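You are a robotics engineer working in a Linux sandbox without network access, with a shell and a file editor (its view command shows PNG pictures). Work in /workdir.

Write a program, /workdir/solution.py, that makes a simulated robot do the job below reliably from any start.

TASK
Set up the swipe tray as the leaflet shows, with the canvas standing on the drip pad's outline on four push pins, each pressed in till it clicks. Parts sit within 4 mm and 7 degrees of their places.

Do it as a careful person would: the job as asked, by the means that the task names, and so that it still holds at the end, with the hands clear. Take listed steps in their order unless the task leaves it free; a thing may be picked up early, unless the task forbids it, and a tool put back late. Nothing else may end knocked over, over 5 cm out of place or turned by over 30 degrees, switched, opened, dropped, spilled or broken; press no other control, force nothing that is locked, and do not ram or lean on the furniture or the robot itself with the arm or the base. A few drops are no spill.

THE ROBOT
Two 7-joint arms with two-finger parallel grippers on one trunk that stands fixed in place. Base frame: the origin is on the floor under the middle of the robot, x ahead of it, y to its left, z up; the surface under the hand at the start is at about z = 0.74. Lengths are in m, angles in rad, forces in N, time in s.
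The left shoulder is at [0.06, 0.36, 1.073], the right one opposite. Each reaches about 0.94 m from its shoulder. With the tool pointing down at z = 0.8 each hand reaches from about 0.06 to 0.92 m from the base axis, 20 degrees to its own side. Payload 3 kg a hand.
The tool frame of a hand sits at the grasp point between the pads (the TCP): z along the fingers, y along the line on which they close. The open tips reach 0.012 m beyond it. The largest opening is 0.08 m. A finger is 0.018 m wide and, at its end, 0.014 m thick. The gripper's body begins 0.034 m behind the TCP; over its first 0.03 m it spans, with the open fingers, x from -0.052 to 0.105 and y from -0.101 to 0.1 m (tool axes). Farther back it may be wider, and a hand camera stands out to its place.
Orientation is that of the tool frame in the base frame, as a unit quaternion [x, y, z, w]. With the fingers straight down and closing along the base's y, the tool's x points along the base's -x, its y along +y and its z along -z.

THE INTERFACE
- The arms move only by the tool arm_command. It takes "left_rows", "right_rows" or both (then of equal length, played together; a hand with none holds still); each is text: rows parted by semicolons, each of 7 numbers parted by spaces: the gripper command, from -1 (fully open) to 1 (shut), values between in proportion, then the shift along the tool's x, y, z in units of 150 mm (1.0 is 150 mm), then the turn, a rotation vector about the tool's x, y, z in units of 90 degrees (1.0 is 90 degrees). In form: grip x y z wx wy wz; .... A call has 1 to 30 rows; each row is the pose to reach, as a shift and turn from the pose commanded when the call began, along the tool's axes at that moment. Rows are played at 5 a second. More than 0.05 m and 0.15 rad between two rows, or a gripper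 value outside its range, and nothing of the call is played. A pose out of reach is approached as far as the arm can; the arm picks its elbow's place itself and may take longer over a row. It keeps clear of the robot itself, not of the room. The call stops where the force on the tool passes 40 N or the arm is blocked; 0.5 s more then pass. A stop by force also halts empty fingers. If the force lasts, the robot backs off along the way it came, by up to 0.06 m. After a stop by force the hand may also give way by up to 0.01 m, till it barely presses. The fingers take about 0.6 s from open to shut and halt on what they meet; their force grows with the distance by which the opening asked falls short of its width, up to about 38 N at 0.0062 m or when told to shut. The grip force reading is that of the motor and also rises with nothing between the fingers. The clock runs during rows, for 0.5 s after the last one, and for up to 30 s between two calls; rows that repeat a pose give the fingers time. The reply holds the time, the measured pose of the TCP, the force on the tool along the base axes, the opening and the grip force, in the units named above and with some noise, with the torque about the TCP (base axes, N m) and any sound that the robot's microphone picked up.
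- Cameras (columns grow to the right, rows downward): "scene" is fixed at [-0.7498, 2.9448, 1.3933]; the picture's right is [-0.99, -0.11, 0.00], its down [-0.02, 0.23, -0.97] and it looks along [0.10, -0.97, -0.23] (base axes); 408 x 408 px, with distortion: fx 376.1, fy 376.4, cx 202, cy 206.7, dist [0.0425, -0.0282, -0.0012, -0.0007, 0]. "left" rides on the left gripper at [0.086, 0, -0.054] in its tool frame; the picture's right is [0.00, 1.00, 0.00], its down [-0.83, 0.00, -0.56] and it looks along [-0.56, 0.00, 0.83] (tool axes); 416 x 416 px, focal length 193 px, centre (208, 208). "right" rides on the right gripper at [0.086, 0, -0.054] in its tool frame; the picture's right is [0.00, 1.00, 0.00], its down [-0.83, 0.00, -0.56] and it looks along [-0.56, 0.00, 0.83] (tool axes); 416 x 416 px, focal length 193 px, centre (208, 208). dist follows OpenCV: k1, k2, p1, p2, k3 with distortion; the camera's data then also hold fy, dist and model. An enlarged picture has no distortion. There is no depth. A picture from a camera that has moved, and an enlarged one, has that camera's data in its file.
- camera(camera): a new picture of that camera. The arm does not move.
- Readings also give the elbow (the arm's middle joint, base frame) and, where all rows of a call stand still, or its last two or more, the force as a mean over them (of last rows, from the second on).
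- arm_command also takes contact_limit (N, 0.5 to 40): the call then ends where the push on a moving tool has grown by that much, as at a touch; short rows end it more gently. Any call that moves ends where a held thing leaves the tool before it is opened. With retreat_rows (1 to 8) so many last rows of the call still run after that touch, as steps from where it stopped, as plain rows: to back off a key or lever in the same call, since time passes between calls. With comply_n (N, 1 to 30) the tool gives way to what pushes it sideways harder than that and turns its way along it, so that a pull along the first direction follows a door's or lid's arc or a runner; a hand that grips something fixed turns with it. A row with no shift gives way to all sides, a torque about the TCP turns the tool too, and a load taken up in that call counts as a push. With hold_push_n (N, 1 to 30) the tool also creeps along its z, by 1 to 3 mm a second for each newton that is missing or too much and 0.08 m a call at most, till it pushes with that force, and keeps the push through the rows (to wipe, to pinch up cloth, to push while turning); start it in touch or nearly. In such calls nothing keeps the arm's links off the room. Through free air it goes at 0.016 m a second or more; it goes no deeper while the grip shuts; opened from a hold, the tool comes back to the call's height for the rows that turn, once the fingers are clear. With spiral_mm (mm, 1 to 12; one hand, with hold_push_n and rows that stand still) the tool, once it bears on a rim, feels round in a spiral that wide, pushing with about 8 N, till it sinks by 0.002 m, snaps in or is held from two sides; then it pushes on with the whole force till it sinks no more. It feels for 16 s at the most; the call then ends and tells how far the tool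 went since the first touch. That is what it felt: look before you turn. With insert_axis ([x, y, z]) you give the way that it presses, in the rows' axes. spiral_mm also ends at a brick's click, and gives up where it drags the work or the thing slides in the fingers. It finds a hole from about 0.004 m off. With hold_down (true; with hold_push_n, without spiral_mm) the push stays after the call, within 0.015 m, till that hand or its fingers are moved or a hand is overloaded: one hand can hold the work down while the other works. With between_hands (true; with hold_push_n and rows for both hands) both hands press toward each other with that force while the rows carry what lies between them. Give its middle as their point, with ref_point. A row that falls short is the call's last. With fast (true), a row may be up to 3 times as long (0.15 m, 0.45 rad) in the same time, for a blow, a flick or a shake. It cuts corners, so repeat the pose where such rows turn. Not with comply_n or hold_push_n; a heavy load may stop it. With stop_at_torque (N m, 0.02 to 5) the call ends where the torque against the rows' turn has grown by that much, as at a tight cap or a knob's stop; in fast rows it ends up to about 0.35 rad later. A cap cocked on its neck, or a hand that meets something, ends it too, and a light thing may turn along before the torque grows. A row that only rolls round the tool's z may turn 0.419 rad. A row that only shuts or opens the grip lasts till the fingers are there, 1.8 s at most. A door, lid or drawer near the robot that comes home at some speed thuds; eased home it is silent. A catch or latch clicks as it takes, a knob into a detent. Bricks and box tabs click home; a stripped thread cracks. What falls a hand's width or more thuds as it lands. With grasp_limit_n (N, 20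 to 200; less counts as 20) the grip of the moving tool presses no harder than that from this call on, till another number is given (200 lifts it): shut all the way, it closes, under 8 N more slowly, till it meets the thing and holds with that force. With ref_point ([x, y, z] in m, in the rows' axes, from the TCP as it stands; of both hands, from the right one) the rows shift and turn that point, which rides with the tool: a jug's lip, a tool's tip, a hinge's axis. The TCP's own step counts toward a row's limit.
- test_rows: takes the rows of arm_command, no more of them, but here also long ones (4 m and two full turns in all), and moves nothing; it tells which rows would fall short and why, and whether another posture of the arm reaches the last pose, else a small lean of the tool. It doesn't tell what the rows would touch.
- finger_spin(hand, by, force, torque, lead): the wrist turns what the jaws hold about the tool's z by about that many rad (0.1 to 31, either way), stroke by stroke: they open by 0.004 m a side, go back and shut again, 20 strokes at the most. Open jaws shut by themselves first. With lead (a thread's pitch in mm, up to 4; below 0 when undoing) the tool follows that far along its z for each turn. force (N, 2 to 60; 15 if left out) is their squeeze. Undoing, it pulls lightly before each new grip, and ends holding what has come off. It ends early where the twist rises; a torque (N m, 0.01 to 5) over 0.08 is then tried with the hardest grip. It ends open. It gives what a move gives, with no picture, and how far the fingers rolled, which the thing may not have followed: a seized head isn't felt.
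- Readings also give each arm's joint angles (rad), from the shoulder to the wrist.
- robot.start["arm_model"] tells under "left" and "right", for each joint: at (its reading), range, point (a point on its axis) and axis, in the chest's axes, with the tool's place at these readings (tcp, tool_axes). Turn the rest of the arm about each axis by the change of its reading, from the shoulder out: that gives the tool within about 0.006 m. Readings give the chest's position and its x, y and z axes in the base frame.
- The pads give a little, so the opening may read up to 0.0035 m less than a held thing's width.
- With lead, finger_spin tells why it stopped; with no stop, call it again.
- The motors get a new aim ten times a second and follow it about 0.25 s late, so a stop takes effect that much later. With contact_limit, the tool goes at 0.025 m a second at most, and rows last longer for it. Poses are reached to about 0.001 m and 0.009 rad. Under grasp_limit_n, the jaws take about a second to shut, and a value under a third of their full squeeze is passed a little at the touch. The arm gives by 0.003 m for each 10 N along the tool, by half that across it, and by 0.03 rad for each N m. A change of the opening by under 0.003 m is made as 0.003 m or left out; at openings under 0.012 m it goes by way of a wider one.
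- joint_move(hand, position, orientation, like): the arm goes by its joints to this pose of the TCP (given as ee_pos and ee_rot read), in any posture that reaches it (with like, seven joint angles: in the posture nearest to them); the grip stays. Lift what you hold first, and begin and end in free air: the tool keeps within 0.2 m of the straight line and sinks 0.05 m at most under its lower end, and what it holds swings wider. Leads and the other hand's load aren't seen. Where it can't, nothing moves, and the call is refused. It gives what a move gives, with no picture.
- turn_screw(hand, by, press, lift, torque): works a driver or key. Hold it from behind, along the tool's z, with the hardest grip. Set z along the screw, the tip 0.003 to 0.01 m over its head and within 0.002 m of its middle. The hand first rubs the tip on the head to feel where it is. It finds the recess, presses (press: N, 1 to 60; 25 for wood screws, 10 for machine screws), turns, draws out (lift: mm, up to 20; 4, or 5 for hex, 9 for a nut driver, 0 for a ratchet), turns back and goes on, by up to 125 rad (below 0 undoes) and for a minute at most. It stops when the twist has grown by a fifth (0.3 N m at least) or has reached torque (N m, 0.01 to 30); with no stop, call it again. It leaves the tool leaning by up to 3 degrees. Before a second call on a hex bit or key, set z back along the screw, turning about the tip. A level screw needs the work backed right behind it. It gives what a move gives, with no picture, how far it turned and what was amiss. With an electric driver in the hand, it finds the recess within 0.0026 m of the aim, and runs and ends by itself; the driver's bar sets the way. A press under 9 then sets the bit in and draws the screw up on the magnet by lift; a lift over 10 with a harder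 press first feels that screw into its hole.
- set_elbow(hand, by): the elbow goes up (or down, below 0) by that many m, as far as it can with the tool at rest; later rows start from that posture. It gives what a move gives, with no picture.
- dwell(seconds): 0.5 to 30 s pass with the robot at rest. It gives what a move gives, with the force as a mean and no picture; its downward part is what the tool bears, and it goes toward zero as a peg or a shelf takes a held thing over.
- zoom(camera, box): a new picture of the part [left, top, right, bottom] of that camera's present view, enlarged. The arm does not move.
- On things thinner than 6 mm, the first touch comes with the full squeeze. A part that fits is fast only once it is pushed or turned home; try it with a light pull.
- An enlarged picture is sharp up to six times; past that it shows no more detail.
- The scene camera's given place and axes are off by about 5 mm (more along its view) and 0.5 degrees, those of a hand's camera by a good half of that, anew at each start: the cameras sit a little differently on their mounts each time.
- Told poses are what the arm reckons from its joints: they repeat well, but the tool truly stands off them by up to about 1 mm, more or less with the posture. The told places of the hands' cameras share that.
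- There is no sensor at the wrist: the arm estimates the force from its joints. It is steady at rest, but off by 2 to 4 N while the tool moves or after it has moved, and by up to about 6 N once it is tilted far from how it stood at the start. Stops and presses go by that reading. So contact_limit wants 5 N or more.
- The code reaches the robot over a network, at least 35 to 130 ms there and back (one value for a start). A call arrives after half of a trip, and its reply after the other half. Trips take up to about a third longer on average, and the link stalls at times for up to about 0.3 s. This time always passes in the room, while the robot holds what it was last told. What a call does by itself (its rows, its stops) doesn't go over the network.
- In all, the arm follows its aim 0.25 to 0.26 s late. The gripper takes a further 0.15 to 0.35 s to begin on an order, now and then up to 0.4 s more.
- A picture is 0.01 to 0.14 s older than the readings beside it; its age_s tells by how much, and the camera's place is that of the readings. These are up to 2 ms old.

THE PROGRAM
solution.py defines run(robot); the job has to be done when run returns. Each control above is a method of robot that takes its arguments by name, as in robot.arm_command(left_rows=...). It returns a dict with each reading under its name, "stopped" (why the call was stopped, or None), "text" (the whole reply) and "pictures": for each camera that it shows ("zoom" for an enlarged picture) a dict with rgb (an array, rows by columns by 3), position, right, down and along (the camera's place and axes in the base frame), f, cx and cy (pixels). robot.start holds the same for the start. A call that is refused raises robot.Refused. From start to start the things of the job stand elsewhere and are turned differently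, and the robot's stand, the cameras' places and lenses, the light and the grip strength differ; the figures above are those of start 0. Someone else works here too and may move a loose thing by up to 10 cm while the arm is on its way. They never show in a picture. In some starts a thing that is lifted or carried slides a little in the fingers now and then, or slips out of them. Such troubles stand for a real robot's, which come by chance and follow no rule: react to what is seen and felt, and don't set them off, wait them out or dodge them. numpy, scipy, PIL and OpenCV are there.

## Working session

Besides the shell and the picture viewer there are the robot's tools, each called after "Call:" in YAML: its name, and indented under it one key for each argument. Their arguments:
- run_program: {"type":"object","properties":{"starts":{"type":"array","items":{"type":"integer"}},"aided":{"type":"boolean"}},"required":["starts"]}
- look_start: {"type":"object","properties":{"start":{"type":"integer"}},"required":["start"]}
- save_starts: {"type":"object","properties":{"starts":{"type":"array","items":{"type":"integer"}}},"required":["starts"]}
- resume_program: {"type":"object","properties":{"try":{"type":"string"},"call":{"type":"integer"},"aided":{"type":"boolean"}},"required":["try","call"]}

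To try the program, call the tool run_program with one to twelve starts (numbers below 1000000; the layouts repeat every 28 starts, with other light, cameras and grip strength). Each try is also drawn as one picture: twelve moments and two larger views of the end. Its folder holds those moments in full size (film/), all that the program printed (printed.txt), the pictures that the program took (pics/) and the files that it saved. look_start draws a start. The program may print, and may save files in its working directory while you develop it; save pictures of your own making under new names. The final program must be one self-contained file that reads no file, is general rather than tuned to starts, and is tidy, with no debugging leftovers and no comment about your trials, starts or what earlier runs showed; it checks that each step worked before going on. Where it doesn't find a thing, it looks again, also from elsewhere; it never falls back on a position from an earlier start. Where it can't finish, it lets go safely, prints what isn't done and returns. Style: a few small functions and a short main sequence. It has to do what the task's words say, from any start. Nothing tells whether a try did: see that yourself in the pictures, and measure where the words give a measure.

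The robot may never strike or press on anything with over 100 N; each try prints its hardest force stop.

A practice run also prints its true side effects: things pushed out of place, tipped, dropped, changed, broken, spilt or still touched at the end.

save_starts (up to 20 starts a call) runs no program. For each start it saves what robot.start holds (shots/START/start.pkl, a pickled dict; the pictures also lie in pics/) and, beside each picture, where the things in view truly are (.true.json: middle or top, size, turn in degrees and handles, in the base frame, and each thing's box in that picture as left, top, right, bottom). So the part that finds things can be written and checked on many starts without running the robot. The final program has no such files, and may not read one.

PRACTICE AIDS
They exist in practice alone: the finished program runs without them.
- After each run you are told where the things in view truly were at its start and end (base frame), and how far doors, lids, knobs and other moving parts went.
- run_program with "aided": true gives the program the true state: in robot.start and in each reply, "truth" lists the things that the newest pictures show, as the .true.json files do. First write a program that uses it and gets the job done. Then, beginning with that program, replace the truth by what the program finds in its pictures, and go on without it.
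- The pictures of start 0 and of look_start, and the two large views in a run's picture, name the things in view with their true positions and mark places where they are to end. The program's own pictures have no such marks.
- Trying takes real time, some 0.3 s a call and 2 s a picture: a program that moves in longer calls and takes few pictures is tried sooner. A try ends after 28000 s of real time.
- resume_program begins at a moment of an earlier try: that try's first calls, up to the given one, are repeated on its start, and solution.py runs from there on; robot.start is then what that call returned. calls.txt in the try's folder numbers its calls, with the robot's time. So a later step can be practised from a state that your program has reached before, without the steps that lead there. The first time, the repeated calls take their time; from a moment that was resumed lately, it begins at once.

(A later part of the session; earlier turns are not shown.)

```bash
cd /workdir && cat dev/p7_handle.py
```

```text
# ---------------------------------------------------------------- looking closely

def squared(frame, across):
    """A round part's frame, spun so that its y axis lies as near as it can to across."""
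    axis = frame[:3, 2]
    x = unit(np.cross(across if abs(axis @ across) < 0.9 else np.roll(across, 1), axis))
    return pose(frame[:3, 3], np.column_stack([x, np.cross(axis, x), axis]))


def close_views(scene, arms, point, radius, lean=28):
    """Two enlarged pictures of a place from different sides."""
    ground = scene.ground()
    options = grid(radius + np.array([0.14, 0.22]), range(-150, 181, 30), lean + np.array([-13, 0, 12]))
    for arm in arms:
        goals = np.array([arm.aimed(point, *option) for option in options])
        eyes = (goals @ arm.camera)[:, :3, 3]
        free = ground.clears(carried(goals, np.concatenate(hand_points(0.08))), 16, 0.02)
        hidden = ~ground.clears(np.linspace(point, eyes, 40, axis=1)[:, 8:], 2, 0)
        postures, costs = arm.postures(goals, ground)
        costs = np.where(free, costs + 8 * options[:, 0] + np.abs(options[:, 2] - lean) / 40 + 20 * hidden, np.inf)
        costs += np.random.default_rng(len(scene.empty)).random(len(costs)) * min(0.3 * len(scene.empty), 1.5)
        sights = unit(eyes - point)
        pairs = costs[:, None] + costs + 40 * np.maximum(sights @ sights.T - 0.75, 0)
        if np.isfinite(pairs.min()):
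            views = []
            for k in np.unravel_index(pairs.argmin(), pairs.shape):
                arm.travel(goals[k], postures[k], scene.use(arm))
                views.append(arm.zoom(point, radius))
            return views
    raise Trouble("there is no place to look from")


def mistaken(scene, model, frame, views):
    """Whether what is seen at a frame is a pin that sits in the canvas already, or a pot of another colour."""
    if model not in POTS.values():
        return model is PIN and near(frame, scene.feet())
    colours = min((view.colours(apply(frame, cube(4, 2) + 0.015 * Z)) for view in views), key=np.nanmean)
    tints = {pot: np.nanmean(pot.tint(colours)) for pot in POTS.values()}
    return max(tints.values()) > 2 * tints[model] + 0.1


def flat_guesses(thing):
    """Frames from which to look for a part that rests on a flat."""
    if thing.model.radius < 0.04:
        return [pose(thing.place, attitude[:3, :3]) for attitude in (thing.frame, np.eye(4), *thing.model.attitudes)]
    return turned(thing.frame, grid((0, 180), (0, -3, 3, -6, 6, -9, 9, -12, 12)).sum(1))


def leaning_guesses(model, frame, views, step):
    """The likeliest frames for a part that leans, a few steps (mm) from a frame."""
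    spins = grid(range(-4, 5), range(-4, 5), range(-2, 3)) * 0.002 * step / model.radius
    frames = [nudged(frame, np.r_[0, 0, 0, spin]) for spin in spins]
    return search(model, frames, cube(step, 3), views, 0.00085 * step)[:20]


def pins_shown(scene, frame, views):
    """How much green shows where a canvas at this frame would have its pins."""
    return np.nansum([green(view.colours(apply(frame, mm(*hole, 28) + cube(3, 1))))
                      for hole in scene.pinned for view in views])


def measure(scene, thing, views):
    """Find a part in the views, on a seat that is near its supposed place or else round there; tells whether it was."""
    model = thing.model
    homes = [scene.board.frame @ home for home in (*model.perches, *model.seats)]
    fits = [fit(model, home, views, COARSE[2:] + FINE, STIFF) for home in homes if near(home, [thing.place])]
    frame, agreement = best_of([(thing.frame, 0), *fits])
    if agreement < 0.45:
        frame, agreement = best_of([(frame, agreement), locate(model, flat_guesses(thing), cube(3, 5, 2), views)])
        if agreement < 0.52 or thing.name == "canvas" and angle(frame[:3, 2], Z) % 177 > 3:
            for step in (6, 2.5):
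                guesses = leaning_guesses(model, thing.frame if step > 3 else frame, views, step)
                frame, agreement = best_of([(frame, agreement), locate(model, guesses, cube(step / 2, 5, 2), views)])
    note('inspect', thing.name, frame, agreement, frame[:3, 3] - thing.place, [round(float(a), 2) for f, a in fits], views=views, model=model, truth=(thing.name, frame, thing.frame))
    if agreement < 0.45 or mistaken(scene, model, frame, views):
        return False
    if model.round:
        frame = squared(frame, unit(np.cross(Z, frame[:3, 2])) if angle(frame[:3, 2], Z) % 175 > 5 else Y)
    elif thing.name == "canvas":
        frame = max(frame, frame @ pose(axes=turn(Z, 180)), key=lambda either: pins_shown(scene, either, views))
    thing.frame = frame
    return True


def inspect(scene, thing):
    """Measure a part, and the pins close to it, from near by."""
    radius, scene.focus = thing.model.radius, thing
    views = close_views(scene, scene.arms_for(thing), thing.place, radius + 0.035)
    for view in views:
        view.screen = scene.floor([other for other in scene.set if other is not thing])
    if not measure(scene, thing, views):
        scene.empty.append(thing.place)
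        raise Trouble(f"the {thing.name} is not where it was")
    for other in scene.named("pin"):
        shown = not np.isnan([view.colours(other.place + cube(12, 1)) for view in views]).any()
        if shown and other is not thing and not scene.holder(other):
            measure(scene, other, views)
    return views


def confirm(model, frame, view, least=0.33):
    """Make sure by one picture that something has not been moved; gives the shift by which it shows off."""
    found, agreement = refit(model, frame, view, (3, 2, 1.5) + FINE)
    note('confirm', found, agreement, found[:3, 3] - frame[:3, 3], views=[view], model=model)
    if agreement < least or np.linalg.norm(found[:3, 3] - frame[:3, 3]) > 0.004:
        raise Trouble("something has been moved")
    return found[:3, 3] - frame[:3, 3]


def weigh_up(arm, views):
    """Check how the part lies in the fingers, in these views and the hand's own; tells whether it has slid."""
    thing, model, old = arm.held, arm.held.model, arm.held.frame
    views = [arm.zoom(thing.place, model.radius + 0.012), *views]
    frame, agreement = fit(model, old, views, FINE if len(views) == 1 else COARSE[2:] + FINE, STIFF)
    if agreement < 0.5:
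        frame, agreement = best_of([(frame, agreement), fit(model, old, views, COARSE + FINE, STIFF / 8)])
    first = agreement
    if agreement < 0.5 and (len(views) > 1 or model.radius < 0.04):
        pivot = arm.tool[:3, 3]
        swung = [pose(pivot, turn(axis, by)) @ pose(-pivot) @ old
                 for axis in arm.tool[:3, 1:3].T for by in (0, -4, 4, *range(-40, 41, 8))]
        frame, agreement = best_of([(frame, agreement + 0.12), locate(model, swung, cube(3, 3), views, STIFF / 8)])
    note('in hand', thing.name, inverse(arm.tool) @ frame, first, agreement, apply(inverse(arm.tool), frame[:3, 3]) - arm.hold[:3, 3], angle(old[:3, 2], frame[:3, 2]), arm.width, views=views, model=model, frame=frame, truth=(thing.name, frame, old))
    if agreement < 0.4:
        return False
    if model.round:
        old, frame = (squared(either, arm.tool[:3, 1]) for either in (old, frame))
    arm.take(thing, frame if apart(old, frame, 0.002, 0.12 / model.radius) else midway(old, frame))
    return apart(old, thing.frame, 0.005, 5)


# ---------------------------------------------------------------- picking and placing

HOVER = 0.055 * Z


def set_down(scene, arm, goal):
    """Lower the held part to its goal; where it meets a rim, try a little to each side."""
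    tool = goal @ inverse(arm.hold)
    for aside in mm((0, 0, 0), (2.5, 0, 0), (-2.5, 0, 0), (0, 2.5, 0), (0, -2.5, 0)):
        arm.move(shifted(tool, aside + (arm.tool[2, 3] - tool[2, 3]) * Z))
        arm.move(shifted(tool, aside), contact_limit=7)
        note('down', aside, arm.tool[:3, 3] - tool[:3, 3], arm.force / 1000)
        if arm.tool[2, 3] < tool[2, 3] + 0.0045:
            return
        arm.move(shifted(arm.tool, 0.006 * Z))
    raise Trouble(f"the {arm.held.name} has met something on its way down")


def lay_down(scene, arm, goal):
    """Lower the held part until it is at its goal or touches something."""
    arm.move(goal @ inverse(arm.hold), contact_limit=7)


class Seat:
    """Where a part may be put: its frames on a base, how far the hand may lean there, and how it goes in."""

    def __init__(self, base, model, frames, lean=70, put=set_down):
        self.base, self.lean, self.put = base, lean, put
        self.frames = (np.reshape(frames, (-1, 1, 4, 4)) @ model.spins).reshape(-1, 4, 4)

    @property
    def goals(self):
        return self.base.frame @ self.frames

    def bears(self, thing, metres=0.0055, degrees=6):
        """Whether the part sits here."""
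        off = inverse(thing.frame) @ self.goals
        cosines = off[:, 2, 2] if thing.model.round else np.trace(off[:, :3, :3], axis1=1, axis2=2) / 2 - 0.5
        near = (np.linalg.norm(off[:, :2, 3], axis=1) < metres) & (np.abs(off[:, 2, 3]) < 0.003)
        return np.any(near & (cosines > np.cos(np.radians(degrees))))


def leaning(tools):
    """How far each tool pose leans from straight down (degrees), and what that costs."""
    leans, rolls = np.degrees(np.arccos(np.clip(-tools[..., 2, 2], -1, 1))), np.abs(tools[..., 2, 1])
    return leans, np.where(rolls < 0.3, (leans / 40) ** 2 + 3 * rolls, np.inf)


def appraise(arm, ground, tools, widths, lean=70, efforts=0):
    """For tool poses round a part: the cost (endless where it won't do), the posture and the fingers' margin."""
    leans, costs = leaning(tools)
    costs = np.where(leans < lean, costs + efforts, np.inf)
    room, postures = np.zeros(len(tools), int), np.zeros((len(tools), 7))
    possible = np.isfinite(costs)
    room[possible] = ground.room(tools[possible], np.broadcast_to(widths, len(tools))[possible])
    costs = np.where(room > 0, costs + 3 / np.maximum(room, 1), np.inf)
    order = np.argsort(costs)[:np.isfinite(costs).sum()]
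    total = np.full(len(tools), np.inf)
    for first in range(0, len(order), 100):
        batch = order[first:first + 100]
        if first and total.min() < costs[batch[0]] + 0.5:
            break
        postures[batch], strain = arm.postures(tools[batch], ground)
        total[batch] = costs[batch] + strain
    return total, postures, room


def plan(scene, ground, arm, thing, seat, allowed):
    """The cheapest allowed grasp that also lets the part be put on the seat: cost, pose, posture, width, margin."""
    model, goals = thing.model, seat.goals
    leans, ahead = leaning(goals[::len(goals) // 300 * 2 + 1, None] @ model.grasps[allowed])
    ahead = np.where(leans < seat.lean, ahead, np.inf).min(0)
    which = np.tile(np.flatnonzero(allowed), len(model.spins))
    ahead = np.tile(ahead, len(model.spins))
    tools = (thing.frame @ model.spins[:, None] @ model.grasps[allowed]).reshape(-1, 4, 4)
    efforts = model.efforts[which] + ahead
    for tool in scene.spurned:
        efforts = efforts + 3 * (np.abs(tools - tool) * [1, 1, 1, 40] < 0.25).all((1, 2))
    best = (np.inf,)
    for _ in range(12):
        costs, postures, room = appraise(arm, ground, tools, model.widths[which], efforts=efforts)
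        for k in np.argsort(costs)[:6]:
            if costs[k] + 0.5 >= best[0]:
                return best
            grasp, width = model.grasps[which[k]], model.widths[which[k]]
            cost = costs[k] - ahead[k] + appraise(arm, ground, goals @ grasp, width, seat.lean)[0].min()
            best = min(best, (cost, tools[k], postures[k], width, room[k]), key=lambda option: option[0])
            efforts[which == which[k]] = np.inf
    return best


def pick(scene, arm, thing, tool, posture, width, room):
    model = thing.model
    scene.spurned.append(tool)
    scene.touched = True
    arm.travel(shifted(tool, max(HOVER[2], model.radius) * Z), posture, scene.use(arm))
    arm.grip(opening_for(width, room))
    confirm(model, thing.frame, arm.zoom(thing.place, model.radius + 0.01))
    arm.reach(tool, max(0.003, model.radius / 15), contact_limit=10)
    arm.grip(0, grasp_limit_n=model.squeeze)
    note('gripped', arm.side, thing.name, arm.tool, inverse(arm.tool) @ thing.frame, width, arm.width, room)
    if not max(0.002, width - 0.014) < arm.width < width + 0.004:
        raise Trouble(f"the fingers missed the {thing.name}")
    arm.take(thing, thing.frame)
    if model.round:
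        work_loose(arm)


def work_loose(arm):
    """Lift the held part a little; as long as it sticks, twist it to and fro about its axis."""
    slack = arm.force[2]
    for _ in range(6):
        arm.play([shifted(arm.tool, 0.004 * Z)] * 2)
        note('lifted', arm.force / 1000, slack)
        if arm.force[2] > slack - 7:
            return
        arm.play([arm.held.frame @ pose(axes=turn(Z, by)) @ inverse(arm.hold)
                  for by in 30 * np.sin(np.linspace(0, 2 * np.pi, 25))])
    arm.held = None
    raise Trouble("a part is stuck")


def freest_way(thing, ground):
    """The level shift that takes a part to the most even ground without running it into anything."""
    shifts = ring(1, 0, 16)[0][:, None] * mm(*range(0, 81, 5))[:, None]
    points = apply(thing.frame, thing.model.shell) + shifts[:, :, None]
    overlap = np.maximum(ground.height(points) - points[..., 2], 0).mean(-1)
    costs = ground.height(points, 16).mean(-1) - ground.height(points).min(-1) + 0.03 * np.linalg.norm(shifts, axis=-1)
    costs += 20 * np.maximum.accumulate(overlap, 1) + np.maximum(ground.edge + 0.05 - points[..., 0].min(-1), 0)
    return shifts[:, 3:].reshape(-1, 3)[costs[:, 3:].argmin()]


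def drag(scene, thing):
    """Press the shut fingers on a part that cannot be gripped where it lies, and draw it to a better place."""
    others, ground = scene.floor([other for other in scene.standing() if other is not thing]), scene.ground()
    way, spots = freest_way(thing, others), thing.place + cube(4 + 20 * thing.model.radius, 14, 0)
    spots[:, 2] = ground.height(spots, 4)
    spots = spots[spots[:, 2] > others.height(spots, 4)]
    tools = np.array([turned(pose(spot + 0.012 * Z, DOWN), range(0, 360, 30)) for spot in spots]).reshape(-1, 4, 4)
    efforts = 60 * np.linalg.norm((tools[:, :3, 3] - thing.place)[:, :2], axis=1) + 150 * (thing.place[2] - tools[:, 2, 3])
    efforts += 10 * (others.room(pose(way / 2) @ tools, np.zeros(len(tools))) == 0)
    for arm in scene.arms_for(thing):
        costs, postures, _ = appraise(arm, others, tools, 0, efforts=efforts)
        if np.isfinite(costs).any():
            tool, scene.touched = tools[costs.argmin()], True
            arm.travel(shifted(tool, HOVER), postures[costs.argmin()], scene.use(arm))
            arm.grip(0, grasp_limit_n=200)
            arm.move(shifted(tool, -0.004 * Z), contact_limit=5)
            note('drag', thing.name, thing.frame, tool, way, arm.tool, arm.force / 1000)
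            arm.move(shifted(arm.tool, way), step=0.003, hold_push_n=6)
            note('dragged', arm.tool, arm.force / 1000)
            thing.frame = shifted(thing.frame, arm.tool[:3, 3] - tool[:3, 3])
            arm.reach(shifted(arm.tool, HOVER))
            return arm.grip(0.08)
    raise Trouble(f"the {thing.name} cannot be got at")


def deliver(scene, arm, seat):
    """Carry the held part to a seat, put it in and let go."""
    thing, doubted = arm.held, False
    for _ in range(5):
        ground = scene.use(arm)
        tools = seat.goals @ inverse(arm.hold)
        costs, postures, room = appraise(arm, ground, tools, arm.width + 0.002, seat.lean)
        best = costs.argmin()
        if not np.isfinite(costs[best]):
            raise Trouble(f"the {thing.name} cannot be put down as it is held")
        arm.carry(tools[best], postures[best], ground)
        views = oversee(scene, arm)
        if views is None and not doubted:
            follow_board(scene)
            doubted = True
        elif not weigh_up(arm, views or []):
            goal = squared(seat.goals[best], thing.frame[:3, 1]) if thing.model.round else seat.goals[best]
            arm.reach(arm.hovering(goal @ inverse(arm.hold), ground))
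            note('over', goal, arm.tool, room[best])
            seat.put(scene, arm, goal)
            arm.held, scene.focus, scene.spurned = None, thing, scene.spurned[:-1]
            arm.grip(opening_for(arm.width + 0.002, room[best]))
            return arm.reach(shifted(arm.tool, HOVER))
    raise Trouble(f"the {thing.name} does not keep still")


def rests(scene, thing, tilt, seat=None):
    """Free places for a part at a tilt, away from the table's edge; given a seat, those best for lifting it on."""
    model = thing.model
    ground = scene.floor([other for other in scene.standing() if other is not thing])
    spots = [*[(x, y, BOARD_TOP) for x in (-55, 0, 55, 110) for y in (-355, -300, -245, 245, 300, 355)],
             *[(x, y, 0) for x in (-40, 40) for y in (-60, 0, 60)]]
    disc = np.concatenate([ring(part * (model.radius + 0.012), 0.002, 40)[0] for part in (0, 0.3, 0.6, 1)])
    spots = [spot for spot in spots if ground.clears(scene.at(*spot) + disc, 8, 0)]
    spots = sorted(spots, key=lambda spot: np.linalg.norm(scene.at(*spot) - thing.place) + 0.1 * (spot[0] < -50))
    frames = np.array([shifted(frame, mm(*spot)) for spot in spots[:5 if tilt else None]
                       for frame in model.resting(tilt, 30)]).reshape(-1, 4, 4)
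    if seat and len(frames):
        grasps, width = model.pitched(50 if abs(tilt - 90) < 40 else 0)

        def cost(arm, goals):
            return appraise(arm, ground, (goals[:, None] @ grasps).reshape(-1, 4, 4), width)[0].min()

        arm = min(scene.arms_for(thing), key=lambda arm: cost(arm, seat.goals))
        costs = np.array([cost(arm, scene.board.frame @ frame @ model.spins) for frame in frames])
        frames = frames[costs < costs.min() + 0.7]
    return Seat(scene.board, model, frames, put=lay_down)


def routes(scene, thing, seat=None):
    """The seat, then the rests by way of which a part can get there, each with the grasps that it allows."""
    model = thing.model
    if seat:
        yield seat, model.firm
    if thing.name != "canvas":
        if len(model.tilts) > 1:
            yield rests(scene, thing, model.tilts[0], seat), model.firm
        else:
            yield Seat(scene.board, model, model.perches[0]), model.firm
        lying = min(model.tilts, key=lambda tilt: abs(tilt - 90))
        for tilt, onward in ((lying, seat), (lying, None), (lying + 20, None), (lying - 20, None)):
            yield rests(scene, thing, tilt, onward), np.full(len(model.firm), True)
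        if scene.holder(thing):
            yield rests(scene, thing, thing.tilt), None


def lay_off(scene, arm, seat=None):
    """Put the held part on the seat, or else on the best rest that its hold allows."""
    ground = scene.ground()
    for goal, _ in routes(scene, arm.held, seat):
        if np.isfinite(appraise(arm, ground, goal.goals @ inverse(arm.hold), arm.width + 0.002, goal.lean)[0]).any():
            return deliver(scene, arm, goal)
    raise Trouble(f"the {arm.held.name} cannot be put down as it is held")


def advance(scene, thing, seat, toll):
    """Move a part once: to its seat, or else to a rest on the way. Each detour costs the toll."""
    if not scene.holder(thing):
        ground, best = scene.ground(), (np.inf,)
        for rank, (goal, allowed) in enumerate(routes(scene, thing, seat)):
            for extra, arm in enumerate(scene.arms_for(thing)):
                if len(goal.frames) and rank * toll + extra + 3 < best[0]:
                    cost, *grasp = plan(scene, ground, arm, thing, goal, allowed)
                    note('plan', thing.name, rank, arm.side, cost)
                    best = min(best, (cost + rank * toll + extra, arm, grasp, rank), key=lambda option: option[0])
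            if best[0] < (rank + 1) * toll + 3:
                break
        if not np.isfinite(best[0]):
            scene.awkward.append(thing.place)
            if all(near(other.frame, scene.awkward) for other in scene.named(thing.name)):
                return drag(scene, thing)
            raise Trouble(f"the {thing.name} cannot be gripped where it lies")
        pick(scene, best[1], thing, *best[2])
    lay_off(scene, scene.holder(thing), seat)


def install(scene, thing, seat, **tolerance):
    """Move a part until it is seen to sit on its seat."""
    for moves in range(1, 7):
        if not scene.holder(thing):
            inspect(scene, thing)
            if seat.bears(thing, **tolerance):
                return
        advance(scene, thing, seat, 4 * moves)
        if thing not in scene.loose + scene.set:
            return
    raise Trouble(f"the {thing.name} does not come to sit")
```

```bash
cd /workdir && cat dev/p8_steps.py dev/p9_main.py dev/dbg.py dev/x_once.py dev/x_drop.py dev/b.sh dev/rs.sh dev/st.py
```

```text
# ---------------------------------------------------------------- the pins

def lay_canvas(scene):
    """Have the canvas lie face down on the pad, which bears all its corners."""
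    canvas = scene.find("canvas")
    seat = Seat(scene.board, canvas.model, turned(pose(mm(0, 0, 8.5)), (-90, 90)), lean=15)
    install(scene, canvas, seat, metres=0.012, degrees=8)
    return canvas


def push_till_click(arm, bottom):
    """Feel down toward a pose, push on until a click is heard or the force is high, then take the load off."""
    arm.clicked = False
    arm.move(bottom, step=0.002, contact_limit=12)
    note('feel', arm.tool[:3, 3] - bottom[:3, 3], arm.force / 1000)
    for _ in range(14):
        if arm.clicked or abs(arm.force[2]) > 32 or arm.move(shifted(arm.tool, -0.0015 * Z)):
            break
        note('   push', arm.tool[2, 3], arm.force / 1000)
    for _ in range(3):
        if abs(arm.force[2]) > 5:
            arm.move(shifted(arm.tool, abs(arm.force[2]) * 0.00027 * Z))
    note('   eased', arm.tool[2, 3] - bottom[2, 3], arm.force / 1000, arm.clicked)
    return arm.clicked


def press_in(scene, arm, goal):
    """Press the held pin into its hole, trying round about if it does not sink; then it belongs to the canvas."""
    canvas = scene.focus = scene.find("canvas")
    mouth = goal @ pose(mm(0, 0, -11.5))
    arm.reach(shifted(goal @ inverse(arm.hold), 0.035 * Z))
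    view = arm.zoom(mouth[:3, 3], 0.03)
    view.hide(apply(arm.held.frame, PIN.hull))
    home = shifted(goal @ inverse(arm.hold), confirm(HOLE, mouth, view, 0.6))
    for aside in (np.zeros(3), *ring(0.0017, 0, 6)[0]):
        arm.move(shifted(home, aside + 0.014 * Z))
        if push_till_click(arm, shifted(home, aside)) or arm.tool[2, 3] < home[2, 3] + 0.005:
            break
        arm.move(shifted(arm.tool, 0.005 * Z))
    else:
        raise Trouble("the pin does not find its hole")
    hole = min(HOLES, key=lambda hole: np.linalg.norm(apply(canvas.frame, mm(*hole, 20)) - goal[:3, 3]))
    if not arm.clicked:
        scene.unclicked.append(hole)
    scene.loose.remove(arm.held)
    scene.pinned = tuple(sorted((*scene.pinned, hole)))
    canvas.model = canvas_model(scene.pinned)


def press_home(scene, canvas, hole):
    """Press once more, with the shut fingers, on a pin that has not clicked."""
    arm, top = scene.left, apply(canvas.frame, mm(*hole, 31.5 + 11))
    arm.go(turned(pose(top + 0.02 * Z, DOWN), range(0, 360, 30)), scene.use(arm))
    arm.grip(0, grasp_limit_n=200)
    if push_till_click(arm, shifted(arm.tool, -0.02 * Z)) or arm.tool[2, 3] < top[2] + 0.001:
        scene.unclicked.remove(hole)
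    arm.reach(shifted(arm.tool, 0.05 * Z))


def pin_canvas(scene, count):
    """Press pins into the canvas until that many of them have clicked."""
    for _ in range(4):
        if len(scene.pinned) >= count and not scene.unclicked:
            return
        canvas = lay_canvas(scene)
        if scene.unclicked:
            press_home(scene, canvas, scene.unclicked[0])
        else:
            seats = [pose(mm(*hole, 20)) for hole in HOLES if hole not in scene.pinned]
            pin = min(scene.named("pin") or [scene.find("pin")], key=lambda pin: (near(pin.frame, scene.awkward), pin.tilt))
            install(scene, pin, Seat(canvas, PIN, seats, lean=13, put=press_in))
    raise Trouble("a pin does not click")


# ---------------------------------------------------------------- turning the canvas over
# All these frames and moves are in the board's frame.

CANVAS_PLACES = turned(pose(mm(0, 0, 31.5), DOWN), (-90, 90))
THICKNESS_GRIP = pose(mm(35.5, -95.5, 31.5), np.column_stack([-X, Z, Y]))
TO_HANDOVER = pose(mm(0, 0, 220), turn(Y, 145)) @ pose(mm(0, 0, -31.5))


def tipped(degrees):
    """The move that tips the standing canvas up about the far rim of its +y pins."""
    pivot = mm(0, 97.5, 1.15)
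    return pose(pivot * [1, 1, 0], turn(X, -degrees)) @ pose(-pivot)


def spatula_path():
    """Poses that lower the tipped canvas on the lower finger of the open hand and draw that out from under it."""
    path = []
    for degrees, pitch, along in np.linspace((15.8, 25, -3.5), (-0.5, 45, 6), 24):
        edge = apply(tipped(degrees), mm(35.5, -101.5, 23))
        axes = turn(X, -pitch) @ THICKNESS_GRIP[:3, :3]
        path.append(pose(edge - axes @ mm(0, -40, along), axes))
    return np.array(path + [shifted(path[-1], mm(0, -8 * k, 6 * k)) for k in (0.5, 1, 2, 3)])


def nearest(frames, frame):
    return min(frames, key=lambda other: angle(other[:3, 0], frame[:3, 0]))


def hand_over(scene, canvas):
    """The left hand lifts the canvas, and the right one takes it across its thickness."""
    left, right, board = scene.left, scene.right, scene.board.frame
    seat = Seat(scene.board, canvas.model, nearest(TO_HANDOVER @ CANVAS_PLACES, inverse(board) @ canvas.frame))
    far_bar = apply(inverse(board) @ canvas.frame, canvas.model.grasps[:, :3, 3])[:, 1] > 0.06
    cost, *grasp = plan(scene, scene.use(left), left, canvas, seat, far_bar)
    if not np.isfinite(cost):
        raise Trouble("the canvas cannot be handed over")
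    pick(scene, left, canvas, *grasp)
    goal = seat.goals[0]
    left.go([goal @ inverse(left.hold)], scene.ground())
    weigh_up(left, oversee(scene, left) or [])
    take = canvas.frame @ inverse(goal) @ board @ TO_HANDOVER @ THICKNESS_GRIP
    right.grip(0.08)
    right.go([take @ pose(mm(0, 0, -80))], scene.floor(scene.loose + scene.set))
    right.reach(take, contact_limit=10)
    right.grip(0, grasp_limit_n=200)
    note('taken', right.width, left.force / 1000, right.force / 1000, right.posture / 1000)
    if not 0.012 < right.width < 0.02:
        right.grip(0.08)
        right.move(right.tool @ pose(mm(0, 0, -80)))
        raise Trouble("the right hand missed the canvas")
    right.take(canvas, canvas.frame)
    left.held = None
    left.grip(0.045)
    left.reach(left.tool @ pose(mm(0, 0, -40)), metres=0.015)
    left.move(shifted(left.tool, mm(0, 40, 50)))


def stand_up(scene, canvas):
    """Roll the canvas face up in the right hand and let it down onto its pins."""
    right = scene.right
    for doubted in (False, True):
        right.go([scene.board.frame @ pose(mm(0, 0, 160)) @ THICKNESS_GRIP], scene.use(right))
        views = oversee(scene, right)
        if views or doubted:
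            break
        follow_board(scene)
    weigh_up(right, views or [])
    board = scene.board.frame
    place = nearest(CANVAS_PLACES, inverse(board) @ canvas.frame)
    start = tipped(25) @ place @ inverse(right.hold)
    start[0, 3] = max(start[0, 3], THICKNESS_GRIP[0, 3])
    start, path = board @ start, board @ pose((start - THICKNESS_GRIP)[0, 3] * X) @ spatula_path()
    right.reach(shifted(start, 0.04 * Z))
    note('tipped', start, inverse(board @ tipped(25) @ THICKNESS_GRIP) @ start)
    right.move(start, step=0.004)
    note('feet', right.force / 1000)
    right.held, canvas.frame = None, board @ place
    right.play([right.tool] * 12, np.linspace(0.019, 0.08, 12).tolist())
    for part in (path[:12], path[12:24], path[24:]):
        stopped = right.play(part)
        note('spatula', stopped, right.force / 1000, right.tool[:3, 3] - part[-1][:3, 3])
    right.reach(shifted(right.tool, 0.1 * Z))


def nudge(scene, canvas, goal):
    """Push the side of the standing canvas that sticks out most back to its line, with both open fingers."""
    sides = [goal @ pose(mm(0, 0, -1.5), turn(Z, yaw)) @ pose(mm(half, 0, 0))
             for yaw, half in ((0, 101.5), (90, 76), (180, 101.5), (270, 76))]
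    outs = [apply(inverse(side) @ canvas.frame @ inverse(goal) @ side, mm((0, -50, 0), (0, 50, 0)))[:, 0].max()
            for side in sides]
    side, out = sides[np.argmax(outs)], max(outs)
    across = apply(inverse(side), canvas.place)[1]
    tools = np.array([side @ pose((out + 0.019, across, 0), turn(Z, yaw)) for yaw in (0, 180)])
    ground, scene.touched = scene.ground(), True
    for arm in scene.arms:
        costs, postures, _ = appraise(arm, ground, tools, 0.08)
        if np.isfinite(costs.min()):
            tool, way = tools[costs.argmin()], -side[:3, 0]
            arm.travel(shifted(tool, 0.05 * Z), postures[costs.argmin()], scene.use(arm))
            arm.grip(0.08)
            arm.reach(tool, contact_limit=10)
            arm.move(shifted(tool, (out + 0.01) * way), step=0.003, contact_limit=10)
            arm.move(shifted(arm.tool, -0.006 * way))
            canvas.frame = shifted(canvas.frame, 0.7 * out * way)
            return arm.reach(shifted(arm.tool, 0.05 * Z))
    raise Trouble("the canvas cannot be pushed to its place")


def stand_canvas(scene):
    """Have the canvas stand face up on the pad's outline."""
    canvas, right = scene.find("canvas"), scene.right
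    if canvas.tilt < 90 and not (right.held and abs(right.hold[1, 2]) > 0.9):
        hand_over(scene, lay_canvas(scene))
    if right.held:
        stand_up(scene, canvas)
    for pushes in range(10):
        views = [scene.mask(view) for view in inspect(scene, canvas)]
        frame, agreement = fit(BOARD, scene.board.frame, views, (3, 2, 1.5), LEVEL)
        note('outline', frame, agreement, frame[:3, 3] - scene.board.place, views=views, model=BOARD)
        if agreement < 0.45 or canvas.tilt < 90:
            raise Trouble("the canvas and its outline are not seen as they should be")
        seat = Seat(Thing("pad", PAD, frame), canvas.model, CANVAS_PLACES)
        if seat.bears(canvas, 0.003 if canvas in scene.set else 0.0018 + 0.00015 * pushes, 2):
            return scene.finish(canvas)
        nudge(scene, canvas, nearest(seat.goals, canvas.frame))
    raise Trouble("the canvas does not come to its place")


# ---------------------------------------------------------------- the whole job

def put_in(scene, name):
    """Have a pot, the card or the stylus sit in its place on the tray."""
    thing = scene.find(name)
    install(scene, thing, Seat(scene.board, thing.model, thing.model.seats), degrees=8)
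    scene.finish(thing)


def get_ready(scene):
    scene.board.frame = spot_board(scene)
    find_leaflets(scene)
    scene.board.frame = midway(*[calibrate(scene, arm) for arm in scene.arms])
    find_leaflets(scene)
    survey(scene)


def regroup(scene, thorough):
    """After a mishap: lift the hands, look anew for the parts in question or else for all, and free the hands."""
    for arm in scene.arms:
        with contextlib.suppress(Trouble):
            arm.read(arm.robot.dwell(seconds=0.5))
        if not arm.held and arm.opening < 0.002:
            arm.grip(min(arm.width + 0.012, 0.08))
        if arm.tool[2, 3] < scene.at(0, 0, 130)[2]:
            arm.move(shifted(arm.tool, HOVER))
    scene.clutter = 0.13
    follow_board(scene)
    for thing in [scene.focus, scene.left.dropped, scene.right.dropped, *scene.loose * thorough]:
        scene.lose(thing)
    survey(scene)
    for arm in scene.arms:
        if arm.held and arm.held.name != "canvas":
            lay_off(scene, arm)


def withdraw(scene):
    """Set down whatever is still held, and take both hands away."""
    for arm in scene.arms:
        with contextlib.suppress(Trouble, arm.robot.Refused):
            if arm.held:
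                arm.move(shifted(arm.tool, (scene.board.place - arm.tool[:3, 3]) * Z), contact_limit=7)
                arm.held = None
                arm.grip(min(arm.width + 0.015, 0.08))
                arm.move(shifted(arm.tool, HOVER))
        with contextlib.suppress(Trouble, arm.robot.Refused):
            scene.park(arm)


def persist(scene, step, *arguments):
    """Do a step, starting afresh after each mishap; tells whether it was done."""
    for attempt in range(10):
        try:
            if attempt and step is not get_ready:
                regroup(scene, thorough=attempt % 3 == 0)
            step(scene, *arguments)
            return True
        except (Trouble, scene.left.robot.Refused) as trouble:
            print(f"Trying again: {trouble}.")
    return False


STEPS = {"finding the parts": (get_ready,),
         **{f"pressing in pin {count}": (pin_canvas, count) for count in range(1, len(HOLES) + 1)},
         "standing the canvas on its outline": (stand_canvas,),
         "checking the board's place": (follow_board,),
         **{f"setting the {name}": (put_in, name) for name in TRAY_PARTS}}


def work(scene):
    """Do the steps in their order, then go over them again until all is found in place; gives those not done."""
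    names = list(STEPS)
    for _ in range(4):
        scene.touched = False
        for number, name in enumerate(names):
            if not persist(scene, *STEPS[name]):
                return names[number:]
        if not scene.touched:
            return []
        names = list(STEPS)[1:]
    return ["the last check"]


def run(robot):
    robot = Counted(robot)
    scene = Scene(robot)
    undone = work(scene)
    withdraw(scene)
    print(f"Not done: {', '.join(undone)}." if undone else "The swipe tray is set up.")


# ---- debugging aids
import pickle, time
np.set_printoptions(precision=4, suppress=True, linewidth=200)
LOG = open('log.txt', 'w')
STORE = []
CALLS = [0]
TRUE = []
def against(name, *frames):
    if not TRUE or not TRUE[0]: return ''
    key = name.replace(' pot', ' paint pot'); c = [t for t in TRUE[0] if key in t['name'] and 'holder' not in t['name']]
    if not c: return 'unseen'
    mid = lambda f: apply(f, [0, 0, -0.005 * (name == 'pin')])
    TRUE[1:] = [frames]
    t = min(c, key=lambda t: np.linalg.norm(np.array(t['centre']) - mid(frames[0])))
    return 'ERR ' + ' '.join(str(np.round((mid(f) - t['centre']) * 1000, 1).tolist()) for f in frames) + ' tilt %s/' % t.get('tilt') + '/'.join('%.1f' % angle(f[:3, 2], Z) for f in frames)
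def note(*args, views=(), model=None, frame=None, truth=None):
    if truth: args = (*args, against(*truth))
    out = []
    for a in args:
        if isinstance(a, np.ndarray) and a.shape == (4, 4):
            if frame is None: frame = a
            out.append('[%.1f %.1f %.1f | tilt %.1f dir %.1f yaw %.1f]' % (*(a[:3, 3] * 1000), angle(a[:3, 2], Z), np.degrees(np.arctan2(a[1, 2], a[0, 2])), heading(a)))
        elif isinstance(a, np.ndarray): out.append(str(np.round(a * 1000, 1).tolist()))
        elif isinstance(a, float): out.append('%.4g' % a)
        else: out.append(str(a))
    tag = ''
    if views:
        tag = '#%d' % len(STORE)
        name = [k for k, v in {**globals(), **POTS}.items() if v is model and v is not None] or ([tuple(tuple(np.round(s.at[:2] * 1000, 1).tolist()) for s in model.solids[1:])] if model else [])
        STORE.append(dict(truth=TRUE[:1], frames=truth[1:] if truth else None, args=out, frame=frame, model=name[0] if name else None, views=[dict(vars(v), rgb=np.clip(v.rgb, 0, 255).astype(np.uint8), blurred={}, screen=None) for v in views]))
        pickle.dump(STORE[-1], open('v%03d.pkl' % (len(STORE) - 1), 'wb')); STORE[-1] = None
    print('c%d' % CALLS[0], *out, tag, file=LOG, flush=True)
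class Counted:
    def __init__(self, robot): self.robot = robot; self.start = robot.start; self.Refused = robot.Refused; self.TRUTH = [robot.start.get('truth')]
    def __getattr__(self, name):
        def call(**k):
            CALLS[0] += 1
            try: r = getattr(self.robot, name)(**k)
            except self.Refused as e:
                note('   REFUSED', name, str(e)[:200]); raise
            if r.get('truth') and r.get('pictures'): TRUE[:] = [r['truth']]
            extra = [l for l in r['text'].split('\n') if l and l != 'taken' and 'cx and cy' not in l and not l.startswith(('stops so', 'left', 'right', 'chest', 'time', 'pictures'))]
            if extra: note('   ', name, [e[:70] for e in extra])
            return r
        return call

def save_state(scene):
    things = scene.loose + scene.set
    state = dict(board=scene.board.frame, leaflets=[t.frame for t in scene.leaflets], loose=[(t.name, t.frame) for t in scene.loose], set=[(t.name, t.frame) for t in scene.set],
                 plain={k: getattr(scene, k) for k in ('pinned', 'unclicked', 'empty', 'spurned', 'awkward', 'zones', 'clutter', 'touched')},
                 arms=[dict({k: v for k, v in vars(a).items() if k not in ('robot', 'chain', 'held', 'dropped')}, dropped=None, chain=vars(a.chain), held=things.index(a.held) if a.held in things else None) for a in scene.arms])
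    pickle.dump(state, open('s%04d.pkl' % CALLS[0], 'wb'))
def load_state(robot, state):
    scene = Scene.__new__(Scene); vars(scene).update(state['plain']); scene.focus = None; vars(scene).setdefault('awkward', [])
    model = lambda n: {**POTS, 'card': CARD, 'stylus': STYLUS, 'pin': PIN}.get(n) or canvas_model(scene.pinned)
    scene.board = Thing('board', BOARD, state['board']); scene.leaflets = [Thing('leaflet', LEAFLET, f) for f in state['leaflets']]
    scene.loose, scene.set = [[Thing(n, model(n), f) for n, f in state[k]] for k in ('loose', 'set')]
    arms = []
    for d in state['arms']:
        a = Arm.__new__(Arm); vars(a).update(d); a.robot = robot; a.chain = Chain.__new__(Chain); vars(a.chain).update(d['chain'])
        a.held = None if d['held'] is None else (scene.loose + scene.set)[d['held']]; arms.append(a)
    scene.arms = scene.left, scene.right = arms
    return scene

def persist(scene, step, *arguments):
    for attempt in range(TRIES):
        try:
            if attempt and step is not get_ready:
                regroup(scene, thorough=attempt % 3 == 0)
            note('STEP', step.__name__, *arguments, attempt, time.process_time())
            save_state(scene)
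            step(scene, *arguments)
            return True
        except (Trouble, scene.left.robot.Refused) as trouble:
            import traceback
            note('TROUBLE', trouble, ' < '.join('%s:%d' % (f.name, f.lineno) for f in traceback.extract_tb(trouble.__traceback__)[::-1]))
    return False
TRIES = 8


# ---- fault injection for testing recovery: let go on the way
DROP = np.random.default_rng()
_play, _swing = Arm.play, Arm.swing
def let_fall(self):
    note('INJECTED DROP', self.held.name, self.held.frame)
    thing, self.held = self.held, None
    self.grip(min(self.width + 0.03, 0.08))
    self.dropped = thing
    raise Trouble('injected drop')
def play(self, poses, openings=None, **options):
    import sys
    kind = self.held and self.held.name.split()[-1]
    if self.held and sys._getframe(1).f_code.co_name == 'carry' and DROP.random() < DROP_RATE.get(kind, 0):
        DROP_RATE[kind] *= DECAY
        _play(self, poses[:DROP.integers(1, len(poses) + 1)])
        let_fall(self)
    return _play(self, poses, openings, **options)
def swing(self, goal, posture, halvings=2):
    if self.held and self.held.name == 'canvas' and DROP.random() < DROP_RATE.get(self.side, 0):
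        DROP_RATE[self.side] = 0
        part = self.posture + DROP.uniform(0.1, 1) * (posture - self.posture)
        _swing(self, self.chain.forward(part[None])[0][0], part)
        let_fall(self)
    return _swing(self, goal, posture, halvings)
Arm.play, Arm.swing = play, swing
DECAY = 0.5
DROP_RATE = dict(pin=0, pot=0.35, card=1, stylus=1, canvas=0, left=0.4, right=0.7)
#!/bin/sh
cd /workdir; cat dev/p[0-9]*.py dev/dbg.py "$@" > solution.py; python3 -m py_compile solution.py
#!/bin/sh
# rs.sh RUN CALL 'python statements using scene' : build a solution that resumes from a saved state
cd /workdir; python3 - "$@" <<'P'
import sys,glob,base64
run,call,code=sys.argv[1:4]
b=base64.b64encode(open(glob.glob(f'runs/{run}*')[0]+'/s%04d.pkl'%int(call),'rb').read())
open('/tmp/x_resume.py','w').write(f'''
def run(robot):
    import base64
    robot = Counted(robot); CALLS[0] = {call}
    scene = load_state(robot, pickle.loads(base64.b64decode({b!r})))
'''+''.join('    '+l+'\n' for l in code.split('\n')))
P
dev/b.sh dev/x_once.py /tmp/x_resume.py
"""saved states offline"""
from dev.vw import *
import dev.vw as W
_src=open('/workdir/dev/dbg.py').read(); exec(_src[_src.index('def load_state'):],vars(W))
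def state(run,call=None,step=None):
    d=glob.glob(f'/workdir/runs/{run}*')[0]
    if step: call=[int(l.split()[0][1:]) for l in open(d+'/log.txt') if 'STEP '+step in l][0]
    return W.load_state(None,pickle.load(open(d+'/s%04d.pkl'%call,'rb')))
def why(ground,tools,widths):
    fingers,body=hand_points(0); sides=np.sign(fingers[:,1:2])/2
    leans,c=leaning(tools); ok=np.isfinite(c)&(leans<70); tools,widths=tools[ok],widths[ok]
    spread=opening_for(widths,2)[:,None]*tools[:,:3,1]
    f=ground.clears(carried(tools,fingers)+sides*spread[:,None],2,0.0015); b=ground.clears(carried(tools,body),4,0.004)
    return len(tools),int(f.sum()),int(b.sum()),int((f&b).sum())
```

```bash
cd /workdir && cat dev/ed.py dev/vw.py /tmp/cv.py; ls runs | tail -12; python3 /tmp/cv.py 030_start10 40 | cut -c1-260
```

```text
def sub(path, a, b, new):
    path='/workdir/dev/'+path; s=open(path).read(); i=s.index(a); j=s.index(b,i) if b else len(s); open(path,'w').write(s[:i]+new+s[j:])
def rep(path, a, new):
    path='/workdir/dev/'+path; s=open(path).read(); assert a in s, a; open(path,'w').write(s.replace(a,new))
import sys,glob,json,pickle,os,time
for _f in sorted(glob.glob('/workdir/dev/p[0-9]*.py')): exec(compile(open(_f).read(),_f,'exec'))
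np.set_printoptions(precision=4,suppress=True,linewidth=200)
def mk(d):
    v=View.__new__(View); v.trust=10; v.screen=None; v.__dict__.update(d); v.rgb=v.rgb.astype(np.float32); v.blurred={}; v.free=d.get('free',np.ones(v.rgb.shape[:2],np.uint8)); return v
def load(path,mount=np.eye(4)):
    c=json.load(open(path[:-4]+'.json')); c['rgb']=cv2.imread(path)[:,:,::-1].copy(); return View(c,mount)
def rect(v,O,ex,ey,xr,yr,res,grid=0.01):
    xs=np.arange(xr[0],xr[1],res); ys=np.arange(yr[0],yr[1],res)
    P=np.array(O)+xs[None,:,None]*np.array(ex)+ys[:,None,None]*np.array(ey)
    uv=v.pixels(P).astype(np.float32)
    im=cv2.remap(np.ascontiguousarray(v.rgb[:,:,::-1]).astype(np.uint8),uv[...,0],uv[...,1],cv2.INTER_CUBIC)
    if grid:
        o=im.copy()
        for k in range(int(np.ceil(xr[0]/grid)),int(np.floor(xr[1]/grid))+1):
            x=int(round((k*grid-xr[0])/res)); cv2.line(o,(x,0),(x,len(ys)),(0,0,255) if k%5==0 else (255,255,0),1); cv2.putText(im,'%g'%round(k*grid*1000),(x+1,10),0,0.3,(255,0,255))
        for k in range(int(np.ceil(yr[0]/grid)),int(np.floor(yr[1]/grid))+1):
            y=int(round((k*grid-yr[0])/res)); cv2.line(o,(0,y),(len(xs),y),(0,0,255) if k%5==0 else (255,255,0),1); cv2.putText(im,'%g'%round(k*grid*1000),(0,y-1),0,0.3,(255,0,255))
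        im=cv2.addWeighted(im,0.8,o,0.2,0)
    return im
def bgr(v): return np.ascontiguousarray(v.rgb[:,:,::-1]).astype(np.uint8)
def dots(im,uv,col=(0,0,255),k=1):
    for u,v in np.asarray(uv).reshape(-1,2):
        u,v=int(round((u+.5)*k-.5)),int(round((v+.5)*k-.5))
        if 0<=u<im.shape[1] and 0<=v<im.shape[0]: im[v,u]=col
    return im
def sheet(ims,n=4,path='/tmp/a.png',size=None,flip=False):
    ims=[i[::-1,::-1] if flip else i for i in ims]
    if size: ims=[cv2.resize(i,(size,size),interpolation=cv2.INTER_AREA) for i in ims]
    h=max(i.shape[0] for i in ims); w=max(i.shape[1] for i in ims)
    ims=[np.pad(i,((0,h-i.shape[0]),(0,w-i.shape[1]),(0,0))) for i in ims]
    while len(ims)%n: ims.append(ims[0]*0)
    cv2.imwrite(path,np.vstack([np.hstack(ims[i:i+n]) for i in range(0,len(ims),n)]))

def draw(v,model,frame,im=None,col=(0,0,255),k=1):
    im=cv2.resize(bgr(v),None,fx=k,fy=k) if im is None else im
    for i,(p,n,c,w) in enumerate(model.edges(frame,v,True)): dots(im,v.pixels(p),col if i==0 else (255,0,255),k)
    return im
def big(v,m,f,k=2,half=None,fine=True):
    im=cv2.resize(bgr(v),None,fx=k,fy=k,interpolation=cv2.INTER_CUBIC)
    for i,(pp,n,cu,w) in enumerate(m.edges(f,v,fine)):
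        for u in np.clip((v.pixels(pp)+.5)*k-.5,-9999,9999): cv2.circle(im,tuple(np.round(u).astype(int).tolist()),1,(0,0,255) if i==0 else (255,0,255),-1 if k>2 else 1)
    if half:
        c=np.clip((v.pixels(f[:3,3])*k).astype(int),half,int(416*k)-half); im=im[c[1]-half:c[1]+half,c[0]-half:c[0]+half]
    return im
def note(*a,**k): pass
def stored(run,k):
    d=pickle.load(open(glob.glob(f'/workdir/runs/{run}*')[0]+'/v%03d.pkl'%k,'rb')); d['views']=[mk(v) for v in d['views']]; m=d['model']; d['model']=canvas_model(m) if isinstance(m,tuple) else canvas_model(tuple(HOLES)) if m is None and 'canvas' in d['args'] else {**globals(),**POTS}.get(m) if m and m[0]!='_' else None; return d
def show(run,ks,n=5,size=380):
    ims=[]
    for k in ks:
        d=stored(run,k)
        for v in d['views']:
            im=(big(v,d['model'],d['frame'],2) if d['model'] else cv2.resize(bgr(v),None,fx=2,fy=2))
            im=im[::-1,::-1].copy(); cv2.putText(im,'%d %s'%(k,d['args'][0]),(8,40),0,1.3,(0,255,255),3); ims.append(im)
    sheet(ims,n,size=size)
import sys,re
L=open(f'/workdir/runs/{sys.argv[1]}/log.txt').read().split('\n')
i=[k for k,l in enumerate(L) if 'STEP stand_canvas' in l][0]
print('==',sys.argv[1],[re.sub(r' \w+:\d+.*','',l) for l in L[:i] if 'TROUBLE' in l]); n=0
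for l in L[i:]:
    if re.search('TROUB|INJ|SLIP|inspect|drag |found canvas|heard',l) and n<int(sys.argv[2]): n+=1; print(re.sub(r'ERR.*#','#',l).replace('| tilt ','t').replace(' dir ',' d').replace(' yaw ',' y')[:150])
027_start12
027_start14
027_start15
027_start16
028_start10
029_start10
030_start10
030_start17
030_start18
030_start19
030_start20
030_start21
== 030_start10 []
c301 inspect canvas [529.0 15.8 761.0 t0.2 d-116.1 y90.2] 0.6842 [1.5, -0.2, -0.0] [] #55
c309 INJECTED DROP canvas [542.7 8.2 914.5 t21.0 d179.3 y91.4] 
c310     arm_command ['heard: thud, thud, thud'] 
c310 TROUBLE injected drop let_fall:2076 < swing:2090 < travel:719 < go:691 < hand_over:1807 < stand_canvas:1881 < persist:2059 
c327 found canvas 0 [559.7 4.2 783.6 t180.0 d-90.0 y90.0] 0.8428 
c331 inspect canvas [556.6 6.6 754.2 t178.7 d-20.1 y91.9] 0.5996 [-3.1, 2.4, -29.4] [] #60
c342 inspect canvas [554.3 7.0 754.0 t179.3 d-169.5 y91.9] 0.7588 [19.2, 0.4, -0.2] [] #62
c353 inspect canvas [554.7 2.2 754.8 t179.6 d-172.4 y92.1] 0.7821 [20.2, -4.8, 0.8] [] #64
c364 inspect canvas [554.6 2.6 754.6 t179.2 d-145.2 y92.2] 0.7534 [20.1, 0.3, -0.2] [] #66
c375 inspect canvas [554.6 2.4 754.6 t179.5 d-155.1 y-88.0] 0.7673 [20.2, -0.2, 0.0] [] #68
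c386 inspect canvas [554.6 2.5 754.5 t179.3 d-155.2 y92.1] 0.7673 [20.2, 0.1, -0.1] [] #70
c397 inspect canvas [551.8 2.9 749.5 t178.3 d168.5 y92.0] 0.735 [17.3, 0.4, -5.0] [] #72
c408 inspect canvas [554.3 2.6 754.4 t179.2 d-165.1 y91.9] 0.7508 [20.7, -0.3, 4.9] [] #74
c419 inspect canvas [551.9 3.2 749.2 t177.8 d-178.7 y92.0] 0.7358 [17.6, 0.5, -5.3] [] #76
c430 inspect canvas [555.5 2.4 756.9 t177.7 d23.0 y-87.7] 0.7386 [21.8, -0.8, 7.7] [] #78
c437 TROUBLE the canvas does not come to its place stand_canvas:1894 < persist:2059 
c455 found canvas 0 [559.5 4.4 783.3 t180.0 d-90.0 y90.0] 0.8453 
c459 inspect canvas [556.5 6.3 753.9 t178.4 d-5.2 y92.0] 0.6157 [-3.0, 1.9, -29.4] [] #83
c470 inspect canvas [554.5 2.4 754.5 t179.2 d-165.6 y92.1] 0.7796 [19.4, -3.9, 0.7] [] #85
c481 inspect canvas [551.7 2.8 749.5 t178.3 d170.1 y91.9] 0.7413 [17.3, 0.3, -5.0] [] #87
c492 inspect canvas [551.7 3.1 749.2 t177.9 d-179.5 y-88.0] 0.7202 [18.1, 0.3, -0.3] [] #89
c503 inspect canvas [554.3 7.2 754.4 t179.3 d179.9 y91.9] 0.7551 [20.7, 4.0, 5.2] [] #91
c514 inspect canvas [554.8 2.4 754.3 t179.5 d-135.3 y-87.8] 0.7798 [20.3, -4.8, -0.1] [] #93
c525 inspect canvas [554.7 10.0 758.0 t178.2 d-4.3 y92.1] 0.7177 [20.2, 7.6, 3.7] [] #95
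c536 inspect canvas [552.3 2.3 754.6 t178.0 d-2.3 y92.0] 0.7213 [17.8, -7.7, -3.5] [] #97
c547 inspect canvas [554.4 2.6 754.4 t179.4 d-151.4 y92.1] 0.7593 [20.5, 0.2, -0.1] [] #99
c558 inspect canvas [551.7 3.2 749.3 t177.9 d-179.1 y92.1] 0.7427 [17.5, 0.6, -5.1] [] #101
c565 TROUBLE the canvas does not come to its place stand_canvas:1894 < persist:2059 
c583 found canvas 0 [559.7 4.2 783.6 t180.0 d-90.0 y90.0] 0.8429 
c607 inspect canvas [558.3 19.7 782.7 t177.4 d-111.2 y92.0] 0.5953 [-1.4, 15.5, -0.9] [] #109
c618 inspect canvas [557.3 4.2 753.3 t174.0 d-176.0 y92.1] 0.6392 [21.7, -15.5, -29.4] [] #111
c629 inspect canvas [554.0 5.0 754.2 t178.4 d-161.5 y92.1] 0.6915 [18.5, 0.8, 0.9] [] #113
c640 inspect canvas [554.2 5.0 754.2 t178.4 d-166.8 y-87.9] 0.6808 [20.1, -0.1, -0.0] [] #115
c651 inspect canvas [521.9 4.3 755.7 t177.3 d-87.3 y92.2] 0.6324 [-12.3, -0.7, 1.5] [] #117
c662 inspect canvas [522.3 16.5 762.3 t176.7 d-6.2 y89.9] 0.6325 [0.4, 3.9, 6.6] [] #119
c673 inspect canvas [518.0 22.9 772.4 t178.4 d-112.6 y-89.7] 0.522 [-7.9, 6.4, 10.0] [] #121
c684 inspect canvas [521.5 22.5 773.3 t179.3 d-179.4 y-90.1] 0.5418 [-2.9, -0.5, 1.0] [] #123
c695 inspect canvas [520.3 18.4 769.3 t178.4 d-6.1 y-90.1] 0.6266 [-1.1, 1.3, -4.0] [] #125
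c706 inspect canvas [523.5 10.9 766.3 t179.7 d-17.8 y-90.1] 0.5467 [-1.6, -7.5, -3.0] [] #127
c713 TROUBLE the canvas does not come to its place stand_canvas:1894 < persist:2059 
```

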